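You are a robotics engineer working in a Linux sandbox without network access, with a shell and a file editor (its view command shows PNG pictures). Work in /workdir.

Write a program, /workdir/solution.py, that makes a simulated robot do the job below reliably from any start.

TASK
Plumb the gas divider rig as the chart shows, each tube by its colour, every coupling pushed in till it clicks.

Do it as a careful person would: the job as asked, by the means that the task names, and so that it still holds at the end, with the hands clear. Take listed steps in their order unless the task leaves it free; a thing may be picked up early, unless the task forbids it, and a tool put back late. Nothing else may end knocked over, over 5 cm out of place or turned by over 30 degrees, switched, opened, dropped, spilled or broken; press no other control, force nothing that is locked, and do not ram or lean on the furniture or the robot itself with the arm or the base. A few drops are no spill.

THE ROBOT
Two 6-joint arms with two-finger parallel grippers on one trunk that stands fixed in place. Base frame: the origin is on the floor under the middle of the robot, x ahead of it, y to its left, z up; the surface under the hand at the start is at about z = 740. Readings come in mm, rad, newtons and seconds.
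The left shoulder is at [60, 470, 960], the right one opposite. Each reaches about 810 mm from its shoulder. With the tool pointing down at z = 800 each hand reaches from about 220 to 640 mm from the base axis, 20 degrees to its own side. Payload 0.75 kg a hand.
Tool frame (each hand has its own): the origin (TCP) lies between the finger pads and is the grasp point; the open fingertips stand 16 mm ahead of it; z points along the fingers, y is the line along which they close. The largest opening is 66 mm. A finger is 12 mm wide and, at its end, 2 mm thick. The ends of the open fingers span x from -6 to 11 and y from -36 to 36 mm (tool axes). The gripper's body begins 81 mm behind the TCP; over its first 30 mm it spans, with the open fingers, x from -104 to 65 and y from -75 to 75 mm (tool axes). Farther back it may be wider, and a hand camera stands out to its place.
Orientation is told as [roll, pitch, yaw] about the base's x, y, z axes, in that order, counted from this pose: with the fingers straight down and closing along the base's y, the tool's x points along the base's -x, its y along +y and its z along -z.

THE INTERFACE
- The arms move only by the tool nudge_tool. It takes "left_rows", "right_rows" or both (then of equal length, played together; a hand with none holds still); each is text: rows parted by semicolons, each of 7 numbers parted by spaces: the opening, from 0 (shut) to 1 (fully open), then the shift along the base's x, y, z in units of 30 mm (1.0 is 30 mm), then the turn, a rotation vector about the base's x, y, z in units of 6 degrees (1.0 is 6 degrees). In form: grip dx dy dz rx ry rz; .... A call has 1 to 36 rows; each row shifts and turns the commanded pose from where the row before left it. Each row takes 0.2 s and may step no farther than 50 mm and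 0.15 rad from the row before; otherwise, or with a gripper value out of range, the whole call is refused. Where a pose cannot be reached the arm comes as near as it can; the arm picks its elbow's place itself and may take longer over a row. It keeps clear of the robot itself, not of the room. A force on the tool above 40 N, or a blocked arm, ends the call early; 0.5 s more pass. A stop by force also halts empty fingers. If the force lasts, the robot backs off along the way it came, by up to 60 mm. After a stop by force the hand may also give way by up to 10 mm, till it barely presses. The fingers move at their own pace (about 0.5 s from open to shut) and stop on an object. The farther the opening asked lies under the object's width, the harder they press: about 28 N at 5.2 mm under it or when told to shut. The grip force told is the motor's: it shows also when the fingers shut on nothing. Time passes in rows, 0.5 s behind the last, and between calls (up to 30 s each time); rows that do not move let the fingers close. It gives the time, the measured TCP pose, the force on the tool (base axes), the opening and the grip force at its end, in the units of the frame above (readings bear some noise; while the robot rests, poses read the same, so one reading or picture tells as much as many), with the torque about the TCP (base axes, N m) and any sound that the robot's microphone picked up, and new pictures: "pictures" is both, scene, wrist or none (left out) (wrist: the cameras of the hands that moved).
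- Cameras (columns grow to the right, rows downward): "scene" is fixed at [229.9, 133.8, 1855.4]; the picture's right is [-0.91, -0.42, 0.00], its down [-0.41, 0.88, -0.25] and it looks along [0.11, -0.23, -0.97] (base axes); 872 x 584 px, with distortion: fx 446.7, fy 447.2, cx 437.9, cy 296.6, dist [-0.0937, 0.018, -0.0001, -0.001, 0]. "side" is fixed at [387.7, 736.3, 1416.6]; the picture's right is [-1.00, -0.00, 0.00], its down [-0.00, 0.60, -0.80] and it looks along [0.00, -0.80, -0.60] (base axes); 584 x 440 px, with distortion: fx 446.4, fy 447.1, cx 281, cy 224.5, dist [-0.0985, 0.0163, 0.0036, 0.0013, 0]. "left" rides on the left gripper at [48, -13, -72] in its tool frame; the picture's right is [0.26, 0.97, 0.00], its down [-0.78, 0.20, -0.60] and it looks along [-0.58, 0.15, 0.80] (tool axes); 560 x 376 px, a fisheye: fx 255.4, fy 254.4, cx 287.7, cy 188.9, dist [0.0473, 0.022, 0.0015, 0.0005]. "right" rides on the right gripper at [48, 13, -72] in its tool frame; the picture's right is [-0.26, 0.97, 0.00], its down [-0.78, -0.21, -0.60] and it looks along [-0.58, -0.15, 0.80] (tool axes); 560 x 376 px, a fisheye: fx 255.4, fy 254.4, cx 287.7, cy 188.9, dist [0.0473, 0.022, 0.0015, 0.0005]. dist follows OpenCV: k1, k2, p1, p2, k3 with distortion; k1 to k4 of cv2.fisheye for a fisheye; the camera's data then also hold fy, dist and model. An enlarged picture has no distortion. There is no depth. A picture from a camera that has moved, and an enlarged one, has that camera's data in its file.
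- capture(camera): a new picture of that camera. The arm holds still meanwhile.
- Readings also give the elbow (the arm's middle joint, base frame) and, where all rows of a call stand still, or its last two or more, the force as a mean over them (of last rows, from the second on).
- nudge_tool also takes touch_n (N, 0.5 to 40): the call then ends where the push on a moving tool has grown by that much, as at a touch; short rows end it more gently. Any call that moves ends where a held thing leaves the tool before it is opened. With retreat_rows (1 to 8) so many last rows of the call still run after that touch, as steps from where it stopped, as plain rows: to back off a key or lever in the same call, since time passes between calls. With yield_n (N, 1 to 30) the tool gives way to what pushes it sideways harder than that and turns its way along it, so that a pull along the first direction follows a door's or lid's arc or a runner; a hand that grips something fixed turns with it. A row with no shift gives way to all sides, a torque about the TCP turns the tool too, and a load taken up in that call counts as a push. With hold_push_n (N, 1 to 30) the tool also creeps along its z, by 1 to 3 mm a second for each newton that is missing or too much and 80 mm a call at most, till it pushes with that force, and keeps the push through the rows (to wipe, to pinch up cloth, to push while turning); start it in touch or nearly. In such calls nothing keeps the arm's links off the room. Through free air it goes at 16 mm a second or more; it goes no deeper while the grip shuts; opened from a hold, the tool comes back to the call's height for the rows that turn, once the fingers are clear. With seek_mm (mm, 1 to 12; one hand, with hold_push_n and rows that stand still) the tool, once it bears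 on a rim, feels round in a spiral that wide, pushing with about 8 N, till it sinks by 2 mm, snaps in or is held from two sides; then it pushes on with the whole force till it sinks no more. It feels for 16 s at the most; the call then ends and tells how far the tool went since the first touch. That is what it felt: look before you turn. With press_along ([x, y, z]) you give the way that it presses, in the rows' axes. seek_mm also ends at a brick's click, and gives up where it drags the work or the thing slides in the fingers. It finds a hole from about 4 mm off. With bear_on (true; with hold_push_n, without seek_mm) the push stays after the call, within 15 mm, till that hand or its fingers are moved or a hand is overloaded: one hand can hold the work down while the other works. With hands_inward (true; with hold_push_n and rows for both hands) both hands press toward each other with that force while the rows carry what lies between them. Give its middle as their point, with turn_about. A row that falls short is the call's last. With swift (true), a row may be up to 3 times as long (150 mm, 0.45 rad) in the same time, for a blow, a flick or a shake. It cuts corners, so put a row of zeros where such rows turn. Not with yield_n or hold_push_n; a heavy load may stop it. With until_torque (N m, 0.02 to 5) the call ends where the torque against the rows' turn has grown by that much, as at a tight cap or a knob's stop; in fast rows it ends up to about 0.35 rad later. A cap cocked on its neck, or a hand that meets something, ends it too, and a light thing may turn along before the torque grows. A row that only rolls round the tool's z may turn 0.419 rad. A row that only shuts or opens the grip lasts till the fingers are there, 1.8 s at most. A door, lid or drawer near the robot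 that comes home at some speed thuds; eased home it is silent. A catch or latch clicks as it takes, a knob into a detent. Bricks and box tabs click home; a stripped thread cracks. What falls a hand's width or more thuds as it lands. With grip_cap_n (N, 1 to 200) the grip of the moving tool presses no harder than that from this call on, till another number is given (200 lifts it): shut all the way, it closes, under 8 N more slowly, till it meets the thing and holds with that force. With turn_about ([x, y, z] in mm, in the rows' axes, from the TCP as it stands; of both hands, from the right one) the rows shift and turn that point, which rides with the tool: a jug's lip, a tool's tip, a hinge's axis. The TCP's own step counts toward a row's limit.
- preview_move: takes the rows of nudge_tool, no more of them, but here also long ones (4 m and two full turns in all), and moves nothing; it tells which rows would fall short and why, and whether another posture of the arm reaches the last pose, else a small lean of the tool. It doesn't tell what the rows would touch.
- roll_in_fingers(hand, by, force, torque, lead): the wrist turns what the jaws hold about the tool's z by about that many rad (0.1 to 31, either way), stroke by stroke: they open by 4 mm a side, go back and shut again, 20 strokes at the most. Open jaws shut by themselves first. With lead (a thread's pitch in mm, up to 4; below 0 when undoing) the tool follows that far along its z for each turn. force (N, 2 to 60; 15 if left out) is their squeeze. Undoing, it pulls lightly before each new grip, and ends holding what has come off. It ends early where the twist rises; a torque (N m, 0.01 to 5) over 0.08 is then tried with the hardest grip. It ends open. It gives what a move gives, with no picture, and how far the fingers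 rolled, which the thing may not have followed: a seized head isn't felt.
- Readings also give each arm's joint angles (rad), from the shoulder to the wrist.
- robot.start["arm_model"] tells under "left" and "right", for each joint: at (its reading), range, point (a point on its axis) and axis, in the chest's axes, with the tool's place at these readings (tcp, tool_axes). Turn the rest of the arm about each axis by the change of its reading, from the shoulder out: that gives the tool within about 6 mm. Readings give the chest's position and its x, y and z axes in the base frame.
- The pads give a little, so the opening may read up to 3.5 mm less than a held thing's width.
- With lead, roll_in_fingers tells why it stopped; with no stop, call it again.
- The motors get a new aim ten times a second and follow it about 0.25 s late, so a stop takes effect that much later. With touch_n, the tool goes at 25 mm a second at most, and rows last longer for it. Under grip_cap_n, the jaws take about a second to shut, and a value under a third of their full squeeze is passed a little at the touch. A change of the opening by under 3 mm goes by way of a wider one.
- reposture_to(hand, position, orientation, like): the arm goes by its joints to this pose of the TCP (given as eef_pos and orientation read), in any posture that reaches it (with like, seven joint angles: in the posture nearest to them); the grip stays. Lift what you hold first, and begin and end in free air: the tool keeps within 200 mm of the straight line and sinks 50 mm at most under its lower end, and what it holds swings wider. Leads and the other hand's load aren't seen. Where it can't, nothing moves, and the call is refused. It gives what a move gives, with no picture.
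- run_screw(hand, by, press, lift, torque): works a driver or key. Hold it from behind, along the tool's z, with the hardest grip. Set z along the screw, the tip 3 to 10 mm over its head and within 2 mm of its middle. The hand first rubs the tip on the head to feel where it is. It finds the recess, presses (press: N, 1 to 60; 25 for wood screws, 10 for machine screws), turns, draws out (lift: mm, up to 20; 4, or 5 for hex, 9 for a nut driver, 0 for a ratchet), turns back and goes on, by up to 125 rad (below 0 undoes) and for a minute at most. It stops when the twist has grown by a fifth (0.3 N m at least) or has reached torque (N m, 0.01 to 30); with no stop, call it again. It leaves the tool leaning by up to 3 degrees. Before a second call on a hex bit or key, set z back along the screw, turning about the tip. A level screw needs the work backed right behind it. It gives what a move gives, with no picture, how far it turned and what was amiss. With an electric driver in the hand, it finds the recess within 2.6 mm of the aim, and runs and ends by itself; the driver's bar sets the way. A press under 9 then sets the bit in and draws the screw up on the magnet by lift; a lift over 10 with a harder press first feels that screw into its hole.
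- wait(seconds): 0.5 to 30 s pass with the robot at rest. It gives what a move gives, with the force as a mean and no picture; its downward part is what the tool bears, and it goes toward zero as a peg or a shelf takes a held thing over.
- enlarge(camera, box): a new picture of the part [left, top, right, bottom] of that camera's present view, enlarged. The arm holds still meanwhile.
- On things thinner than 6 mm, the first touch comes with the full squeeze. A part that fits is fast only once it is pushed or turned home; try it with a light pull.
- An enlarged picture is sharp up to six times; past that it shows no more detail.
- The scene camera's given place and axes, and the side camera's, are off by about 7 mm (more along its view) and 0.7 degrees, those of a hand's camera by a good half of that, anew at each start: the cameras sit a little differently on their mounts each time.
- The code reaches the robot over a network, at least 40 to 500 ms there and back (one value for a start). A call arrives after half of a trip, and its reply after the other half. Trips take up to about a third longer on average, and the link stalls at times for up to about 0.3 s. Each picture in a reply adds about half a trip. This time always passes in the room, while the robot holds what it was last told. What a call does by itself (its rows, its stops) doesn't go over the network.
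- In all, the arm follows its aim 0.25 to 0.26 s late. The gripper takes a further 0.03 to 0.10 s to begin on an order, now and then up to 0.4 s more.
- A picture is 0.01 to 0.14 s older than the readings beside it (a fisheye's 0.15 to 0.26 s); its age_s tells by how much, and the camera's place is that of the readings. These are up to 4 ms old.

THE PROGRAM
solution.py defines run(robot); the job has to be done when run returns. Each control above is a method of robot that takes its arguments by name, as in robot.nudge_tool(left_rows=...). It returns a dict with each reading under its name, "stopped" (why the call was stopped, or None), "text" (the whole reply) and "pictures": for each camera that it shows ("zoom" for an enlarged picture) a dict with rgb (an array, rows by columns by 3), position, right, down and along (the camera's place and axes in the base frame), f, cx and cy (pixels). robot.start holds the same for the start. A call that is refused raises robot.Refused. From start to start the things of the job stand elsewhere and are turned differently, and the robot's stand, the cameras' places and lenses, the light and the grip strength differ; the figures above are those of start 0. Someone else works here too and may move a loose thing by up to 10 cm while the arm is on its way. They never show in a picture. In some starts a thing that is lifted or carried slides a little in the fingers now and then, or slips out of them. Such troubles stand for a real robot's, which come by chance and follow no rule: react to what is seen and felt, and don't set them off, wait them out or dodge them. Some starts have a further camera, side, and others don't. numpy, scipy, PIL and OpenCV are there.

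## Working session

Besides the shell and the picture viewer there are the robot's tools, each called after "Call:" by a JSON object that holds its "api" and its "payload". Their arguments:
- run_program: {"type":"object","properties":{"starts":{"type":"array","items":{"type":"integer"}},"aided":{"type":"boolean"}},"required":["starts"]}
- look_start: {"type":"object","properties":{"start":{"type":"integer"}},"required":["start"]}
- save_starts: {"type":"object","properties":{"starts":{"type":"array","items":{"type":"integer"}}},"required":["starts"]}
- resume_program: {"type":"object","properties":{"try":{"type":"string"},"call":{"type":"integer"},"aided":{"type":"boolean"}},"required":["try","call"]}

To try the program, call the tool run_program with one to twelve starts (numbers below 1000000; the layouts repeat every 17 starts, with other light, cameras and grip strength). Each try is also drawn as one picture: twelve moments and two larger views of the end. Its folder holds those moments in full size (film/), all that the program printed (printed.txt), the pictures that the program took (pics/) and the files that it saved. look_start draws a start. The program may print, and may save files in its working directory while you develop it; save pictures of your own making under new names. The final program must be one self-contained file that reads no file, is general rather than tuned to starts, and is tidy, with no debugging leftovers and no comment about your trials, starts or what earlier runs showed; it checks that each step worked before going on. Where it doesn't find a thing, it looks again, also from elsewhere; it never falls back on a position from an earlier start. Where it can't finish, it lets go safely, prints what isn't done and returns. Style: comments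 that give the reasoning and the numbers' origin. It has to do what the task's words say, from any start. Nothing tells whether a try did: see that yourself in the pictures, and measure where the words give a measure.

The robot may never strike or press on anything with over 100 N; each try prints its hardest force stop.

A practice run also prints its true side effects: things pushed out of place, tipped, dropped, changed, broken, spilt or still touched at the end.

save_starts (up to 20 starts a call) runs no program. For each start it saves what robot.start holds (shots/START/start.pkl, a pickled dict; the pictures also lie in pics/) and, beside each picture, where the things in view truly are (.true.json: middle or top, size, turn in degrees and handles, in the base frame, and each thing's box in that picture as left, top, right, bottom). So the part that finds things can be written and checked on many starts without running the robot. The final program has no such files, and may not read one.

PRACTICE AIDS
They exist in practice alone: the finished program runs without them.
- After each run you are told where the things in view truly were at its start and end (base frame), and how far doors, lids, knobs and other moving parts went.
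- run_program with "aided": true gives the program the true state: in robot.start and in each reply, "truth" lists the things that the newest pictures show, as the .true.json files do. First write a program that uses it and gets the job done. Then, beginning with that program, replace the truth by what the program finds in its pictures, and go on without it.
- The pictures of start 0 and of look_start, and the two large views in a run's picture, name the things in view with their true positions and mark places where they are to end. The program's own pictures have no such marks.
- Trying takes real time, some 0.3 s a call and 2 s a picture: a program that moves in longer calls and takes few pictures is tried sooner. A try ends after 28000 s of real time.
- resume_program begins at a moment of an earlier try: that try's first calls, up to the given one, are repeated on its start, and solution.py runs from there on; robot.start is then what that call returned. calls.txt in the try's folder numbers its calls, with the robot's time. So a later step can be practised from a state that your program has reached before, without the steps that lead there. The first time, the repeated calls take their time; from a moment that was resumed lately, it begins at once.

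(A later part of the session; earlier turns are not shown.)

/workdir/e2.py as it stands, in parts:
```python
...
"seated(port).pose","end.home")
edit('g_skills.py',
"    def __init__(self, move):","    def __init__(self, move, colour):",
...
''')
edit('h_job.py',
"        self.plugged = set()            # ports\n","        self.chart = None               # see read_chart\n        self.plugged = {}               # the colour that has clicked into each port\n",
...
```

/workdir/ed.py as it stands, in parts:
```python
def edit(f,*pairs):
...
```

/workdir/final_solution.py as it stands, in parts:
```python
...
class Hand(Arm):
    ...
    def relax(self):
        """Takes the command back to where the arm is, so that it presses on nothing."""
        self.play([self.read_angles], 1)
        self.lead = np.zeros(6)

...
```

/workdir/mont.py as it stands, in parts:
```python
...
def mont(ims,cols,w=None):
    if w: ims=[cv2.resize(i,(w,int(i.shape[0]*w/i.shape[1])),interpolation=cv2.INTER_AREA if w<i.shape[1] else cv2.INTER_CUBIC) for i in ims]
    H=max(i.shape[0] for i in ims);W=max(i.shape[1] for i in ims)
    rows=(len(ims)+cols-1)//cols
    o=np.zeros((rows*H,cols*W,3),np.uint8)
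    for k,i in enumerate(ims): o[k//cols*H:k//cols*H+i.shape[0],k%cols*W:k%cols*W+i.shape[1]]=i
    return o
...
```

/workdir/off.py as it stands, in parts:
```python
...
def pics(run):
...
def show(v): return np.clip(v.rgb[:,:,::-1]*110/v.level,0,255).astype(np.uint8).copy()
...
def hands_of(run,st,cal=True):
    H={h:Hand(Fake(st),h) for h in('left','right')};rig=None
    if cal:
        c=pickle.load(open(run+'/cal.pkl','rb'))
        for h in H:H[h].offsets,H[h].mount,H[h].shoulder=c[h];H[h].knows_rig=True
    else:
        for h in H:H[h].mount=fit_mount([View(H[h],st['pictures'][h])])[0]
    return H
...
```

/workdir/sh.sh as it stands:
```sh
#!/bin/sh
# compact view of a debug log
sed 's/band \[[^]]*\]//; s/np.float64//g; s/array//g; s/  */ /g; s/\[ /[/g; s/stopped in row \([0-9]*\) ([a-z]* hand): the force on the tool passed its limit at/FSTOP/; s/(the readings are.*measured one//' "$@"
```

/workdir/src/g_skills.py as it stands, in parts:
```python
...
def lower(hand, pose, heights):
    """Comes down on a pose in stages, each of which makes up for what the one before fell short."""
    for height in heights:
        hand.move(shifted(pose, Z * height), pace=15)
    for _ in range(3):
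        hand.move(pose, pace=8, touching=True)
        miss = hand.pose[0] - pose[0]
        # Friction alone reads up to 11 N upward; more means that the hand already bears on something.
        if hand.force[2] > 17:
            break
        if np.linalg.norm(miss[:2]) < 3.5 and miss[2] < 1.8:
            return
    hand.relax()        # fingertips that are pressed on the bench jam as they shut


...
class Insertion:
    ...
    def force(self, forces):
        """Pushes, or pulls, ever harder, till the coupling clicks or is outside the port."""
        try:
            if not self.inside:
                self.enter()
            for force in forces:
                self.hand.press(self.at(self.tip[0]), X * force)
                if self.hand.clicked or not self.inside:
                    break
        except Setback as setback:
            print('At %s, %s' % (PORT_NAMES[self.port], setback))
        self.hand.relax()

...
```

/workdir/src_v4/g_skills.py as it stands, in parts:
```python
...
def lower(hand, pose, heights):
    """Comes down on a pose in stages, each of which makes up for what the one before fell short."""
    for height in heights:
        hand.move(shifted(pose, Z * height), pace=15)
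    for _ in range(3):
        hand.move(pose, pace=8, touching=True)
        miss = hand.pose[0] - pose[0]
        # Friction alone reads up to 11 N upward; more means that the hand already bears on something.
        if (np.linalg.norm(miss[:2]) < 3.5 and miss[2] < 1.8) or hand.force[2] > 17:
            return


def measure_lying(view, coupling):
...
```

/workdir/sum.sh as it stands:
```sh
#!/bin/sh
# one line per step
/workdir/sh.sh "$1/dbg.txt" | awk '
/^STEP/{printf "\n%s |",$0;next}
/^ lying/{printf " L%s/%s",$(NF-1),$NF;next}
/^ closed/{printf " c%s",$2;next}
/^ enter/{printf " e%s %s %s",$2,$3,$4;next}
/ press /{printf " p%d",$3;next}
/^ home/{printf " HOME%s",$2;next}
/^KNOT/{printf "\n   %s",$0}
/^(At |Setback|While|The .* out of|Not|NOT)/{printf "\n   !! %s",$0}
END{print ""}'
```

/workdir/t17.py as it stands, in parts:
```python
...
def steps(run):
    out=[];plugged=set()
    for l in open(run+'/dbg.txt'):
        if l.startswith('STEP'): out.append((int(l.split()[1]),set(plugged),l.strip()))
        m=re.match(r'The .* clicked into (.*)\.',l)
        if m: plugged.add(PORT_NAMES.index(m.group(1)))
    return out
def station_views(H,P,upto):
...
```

View /workdir/v/a.png

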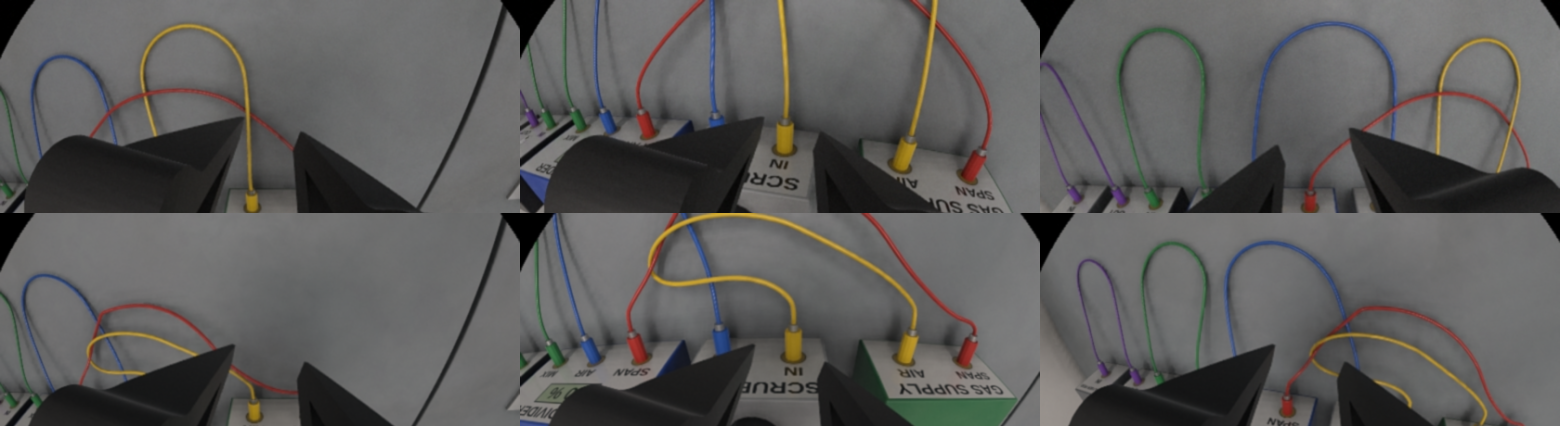

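```bash
cd /workdir && cat > t31.py <<'E'
from t17 import *
ims=[]
for run in sys.argv[1:]:
    st,lg,P=pics(run);H=hands_of(run,st);V=station_views(H,P,steps(run)[0][0]);W=station_views(H,P,1e9)
    ims+=[show(v)[:200,:440] for v in (V[1],W[1])]
cv2.imwrite('v/a.png',mont(ims,2,720))
E
python3 t31.py runs/025_start95 runs/024_start79 runs/024_start80; for r in 025_start95 024_start79 024_start80; do ./sum.sh runs/$r | grep -E 'STEP|KNOT' | cut -d'|' -f1 | cut -c1-80; done
```

```text
   KNOT 34 ('green', 'purple') True [(159, 'green')]
   KNOT 37 ('yellow', 'blue') False []
STEP 38 green [-135. -545. 7.] 5 -> 6 right [35. 0.] 0 0.03 -2 [15. 12.] -1.0 
   KNOT 66 ('green', 'purple') True [(154, 'green')]
STEP 66 green [-144. -640. 7.] -13 -> 7 park [-110. -532. 7.] 0 right [15. 0.] 0
   KNOT 89 ('green', 'purple') False []
STEP 90 red [-71. 12. 7.] 20 -> 0 left [20. 0.] 0 0.05 -2 [15. 15.] -1.0 
STEP 118 purple [-28. -645. 7.] 5 -> 9 right [45. 0.] -10 0.63 -7 [15. 15.] -1.0
STEP 147 purple [-36. -564. 7.] 7 -> 8 right [45. 0.] 0 0.22 -7 [15. 15.] -1.0 
STEP 179 green [-111. -534. 7.] 2 -> 7 right [30. 0.] 0 0.0 -2 [15. 15.] -1.0 
STEP 208 red [-43. -64. 7.] 18 -> 4 park [-70. -32. 7.] 0 left [15. 0.] 0 0.46 -
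STEP 224 yellow [-86. -190. 7.] -18 -> 1 left [20. 0.] 0 0.05 -2 [15. 15.] -1.0 
STEP 256 yellow [-110. -266. 7.] -20 -> 2 left [45. 0.] 0 0.08 -2 [15. 8.8] 3.0 
STEP 292 blue [-50. -321. 7.] -38 -> 3 left [40. 0.] 10 0.41 -2 [15. 15.] -1.0 
STEP 320 blue [-101. -382. 7.] -40 -> 5 right [45. 0.] 20 0.77 -2 [15. 15.] -1.0
STEP 347 red [-26. -5. 7.] 22 -> 4 park [-70. -2. 7.] 0 left [15. 0.] -20 0.44 -
STEP 362 red [-54. 3. 7.] 29 -> 4 left [40. 0.] 0 0.35 -2 [15. 15.] -1.0 
   KNOT 34 ('green', 'purple') True []
   KNOT 36 ('blue', 'purple') False [(131, 'purple'), (177, 'blue')]
STEP 36 purple [-66. -559. 7.] -33 -> 8 park [-150. -402. 7.] 20 right [45. 0.] 
   KNOT 56 ('green', 'purple') True []
   KNOT 58 ('blue', 'purple') True [(194, 'blue')]
STEP 59 yellow [-59. -233. 7.] -11 -> 2 park [-70. -202. 7.] 0 left [30. 0.] 0 2
   KNOT 81 ('green', 'purple') True []
   KNOT 83 ('blue', 'purple') True [(194, 'blue')]
STEP 83 blue [-122. -356. 7.] 15 -> 3 right [45. 0.] 0 0.65 -2 [15. 15.] -1.0 
   KNOT 113 ('green', 'purple') True []
   KNOT 115 ('blue', 'purple') True [(80, 'blue')]
STEP 115 blue [-109. -433. 7.] -2 -> 5 park [-150. -362. 7.] 0 right [15. 0.] 0 
   KNOT 136 ('green', 'purple') True []
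   KNOT 138 ('blue', 'purple') False []
STEP 138 green [-62. -716. 7.] -35 -> 6 right [30. 0.] 0 0.0 -2 [15. 15.] -1.0 
   KNOT 165 ('green', 'purple') True [(102, 'green')]
STEP 165 green [-108. -780. 7.] -49 -> 7 park [-150. -322. 7.] 20 right [15. 0.]
STEP 185 red [-139. -139. 7.] -5 -> 0 left [25. 0.] 0 0.02 -2 [15. 8.8] 3.0 
STEP 221 yellow [-67. -205. 7.] 3 -> 2 left [35. 0.] 0 0.05 -2 [15. 15.] -1.0 
STEP 248 yellow [-46. -154. 7.] -11 -> 1 left [30. 0.] 0 0.0 -2 [15. 15.] -1.0 
STEP 275 purple [-83. -597. 7.] -9 -> 9 right [30. 0.] -10 0.21 -2 [15. 15.] -1.
STEP 300 green [-151. -319. 7.] 75 -> 7 right [30. 0.] 0 0.18 -2 [15. 15.] -1.0 
STEP 328 purple [-156. -419. 7.] 65 -> 8 right [40. 0.] 10 0.63 -2 [15. 15.] -1.
STEP 355 blue [-140. -368. 7.] -16 -> 5 right [30. 0.] 0 0.0 -2 [15. 15.] -1.0 
STEP 389 red [-146. -219. 7.] -40 -> 4 park [-150. -172. 7.] -20 left [15. 0.] 0
STEP 410 red [-146. -185. 7.] -45 -> 4 park [-150. -302. 7.] -20 left [15. 0.] 0
STEP 431 red [-139. -294. 7.] -38 -> 4 right [40. 0.] 20 0.99 -2 [15. 15.] -1.0 
   KNOT 34 ('blue', 'purple') False [(92, 'blue'), (198, 'blue')]
   KNOT 37 ('yellow', 'blue') False []
STEP 37 red [-92. -60. 7.] 0 -> 0 left [20. 0.] 10 0.16 -2 [15. 15.] -1.0 
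STEP 65 yellow [-109. -189. 7.] -29 -> 1 left [20. 0.] 0 0.06 -2 [15. 15.] -1.0 
STEP 92 yellow [-145. -256. 7.] -27 -> 2 left [40. 0.] 0 0.1 -2 [15. 15.] -1.0 
STEP 121 blue [-78. -261. 7.] 3 -> 3 left [40. 0.] 0 0.05 -2 [15. 15.] -1.0 
STEP 151 purple [-97. -472. 7.] -7 -> 9 park [-110. -442. 7.] 0 right [30. 0.] 0
STEP 171 green [-36. -649. 7.] -17 -> 6 right [40. 0.] 0 0.11 -7 [15. 15.] -1.0 
   KNOT 200 ('green', 'purple') True []
STEP 200 green [-59. -725. 7.] -23 -> 7 right [30. 0.] 0 0.12 -2 [15. 15.] -1.0 
STEP 227 purple [-111. -444. 7.] 2 -> 9 right [30. 0.] 0 0.1 -2 [15. 12.2] -1.0 
STEP 258 purple [-111. -409. 7.] 51 -> 8 right [25. 0.] 10 0.93 -2 [15. 15.] -1.
STEP 284 blue [-76. -341. 7.] 2 -> 5 right [40. 0.] 0 0.06 -2 [15. 15.] -1.0 
STEP 313 red [-37. -118. 7.] -45 -> 4 left [20. 0.] 20 1.21 -7 [11.5 15. ] -1.0 
STEP 358 red [-110. -347. 7.] -47 -> 4 left [30. 0.] 0 0.17 -2 [15. 15.] -1.0 
```

View /workdir/v/a.png

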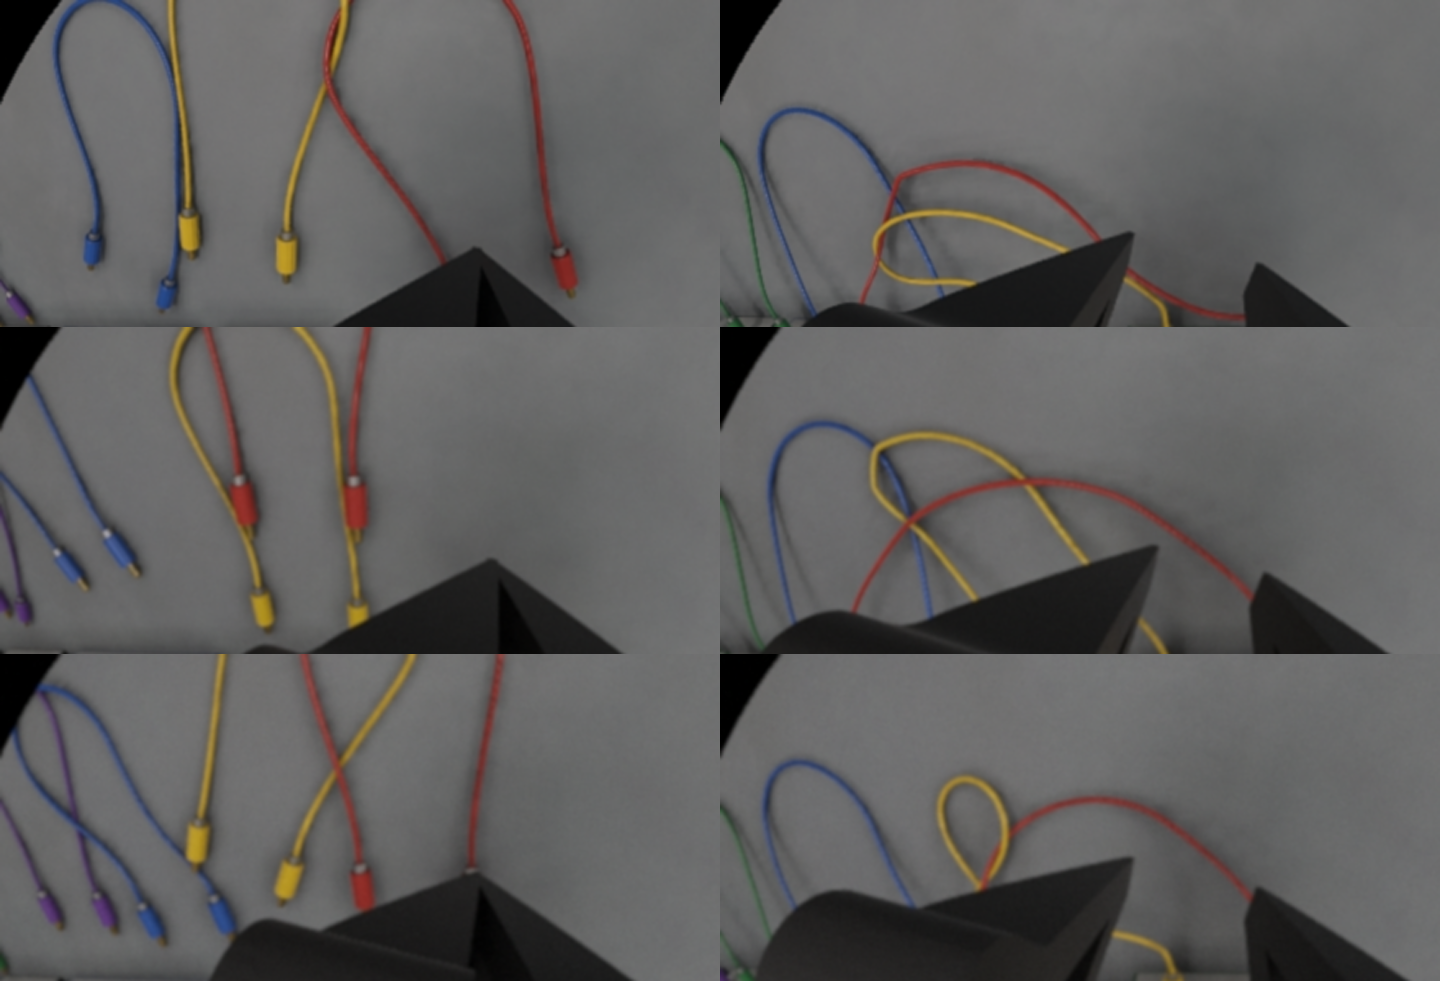

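```bash
cd /workdir && python3 - <<'E'
from ed import edit
edit('g_skills.py','''        if hand.force[2] > 17:
            break
        if np.linalg.norm(miss[:2]) < 3.5 and miss[2] < 1.8:
            return
    hand.relax()        # fingertips that are pressed on the bench jam as they shut
''','''        if (np.linalg.norm(miss[:2]) < 3.5 and miss[2] < 1.8) or hand.force[2] > 17:
            break
    hand.relax()        # so that the fingertips don't scrape over the bench as they move
''')
edit('h_job.py','''            except Setback as setback:
                print('Setback:', setback)
''','''            except (Setback, ValueError, cv2.error) as setback:     # the last two: too little in a picture for a fit
                print('Setback:', setback)
''')
E
./build.sh; python3 final.py; python3 -c "
import numpy as np; print(np.__version__, issubclass(np.linalg.LinAlgError, ValueError))"; cp final_solution.py solution.py; tail -42 solution.py; grep -n -i -E 'start [0-9]|trial|earlier|run[s ]|tried' solution.py | grep -E '#|"""' | cut -c1-150
```

```text
never read: ['_']
undefined: set()
1900 lines
2.3.5 True
                let_go(hand)
        except Setback:
            self.tries.update([('failed', port), ('streak', port)])
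            raise
        self.tries['streak', port] = 0

    def run(self):
        for _ in range(self.MOST_STEPS):
            try:
                self.calibrate()
                self.chart = self.chart or self.consult_chart()
                if len(self.plugged) == len(PORTS):
                    self.views.clear()          # the last look takes in every port afresh
                bench = self.map_bench()
                if len(self.plugged) == len(PORTS):
                    break
                self.step(bench)
            except (Setback, ValueError, cv2.error) as setback:     # the last two: too little in a picture for a fit
                print('Setback:', setback)
                self.views.clear()
                persist(free_hand, self.active)
                self.tries['setbacks'] += 1
                if self.tries['setbacks'] == self.MOST_SETBACKS:
                    break
        for hand in sorted(self.hands, key=lambda hand: hand is not self.active):
            persist(Hand.stand_aside, hand)
        empty = ', '.join(name for port, name in enumerate(PORT_NAMES) if port not in self.plugged)
        print('Not done: no coupling is latched in %s.' % empty if empty else 'The rig is plumbed as the chart shows.')


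def persist(action, hand):
    """Gives a move that gets a hand clear up to three tries."""
    for _ in range(3):
        try:
            return action(hand)
        except Setback as setback:
            print('While getting clear,', setback)


def run(robot):
    job = Job(robot)
    job.run()
557:    """Of these trial parameters, those whose drawing of a coupling agrees best with the views, and the agreement.
1213:    """The parameters (see held_pose) of a coupling whose axis runs through the pads' middle."""
1425:    # A tube that spans far runs nearly taut across the ports in between, so those come first.
```

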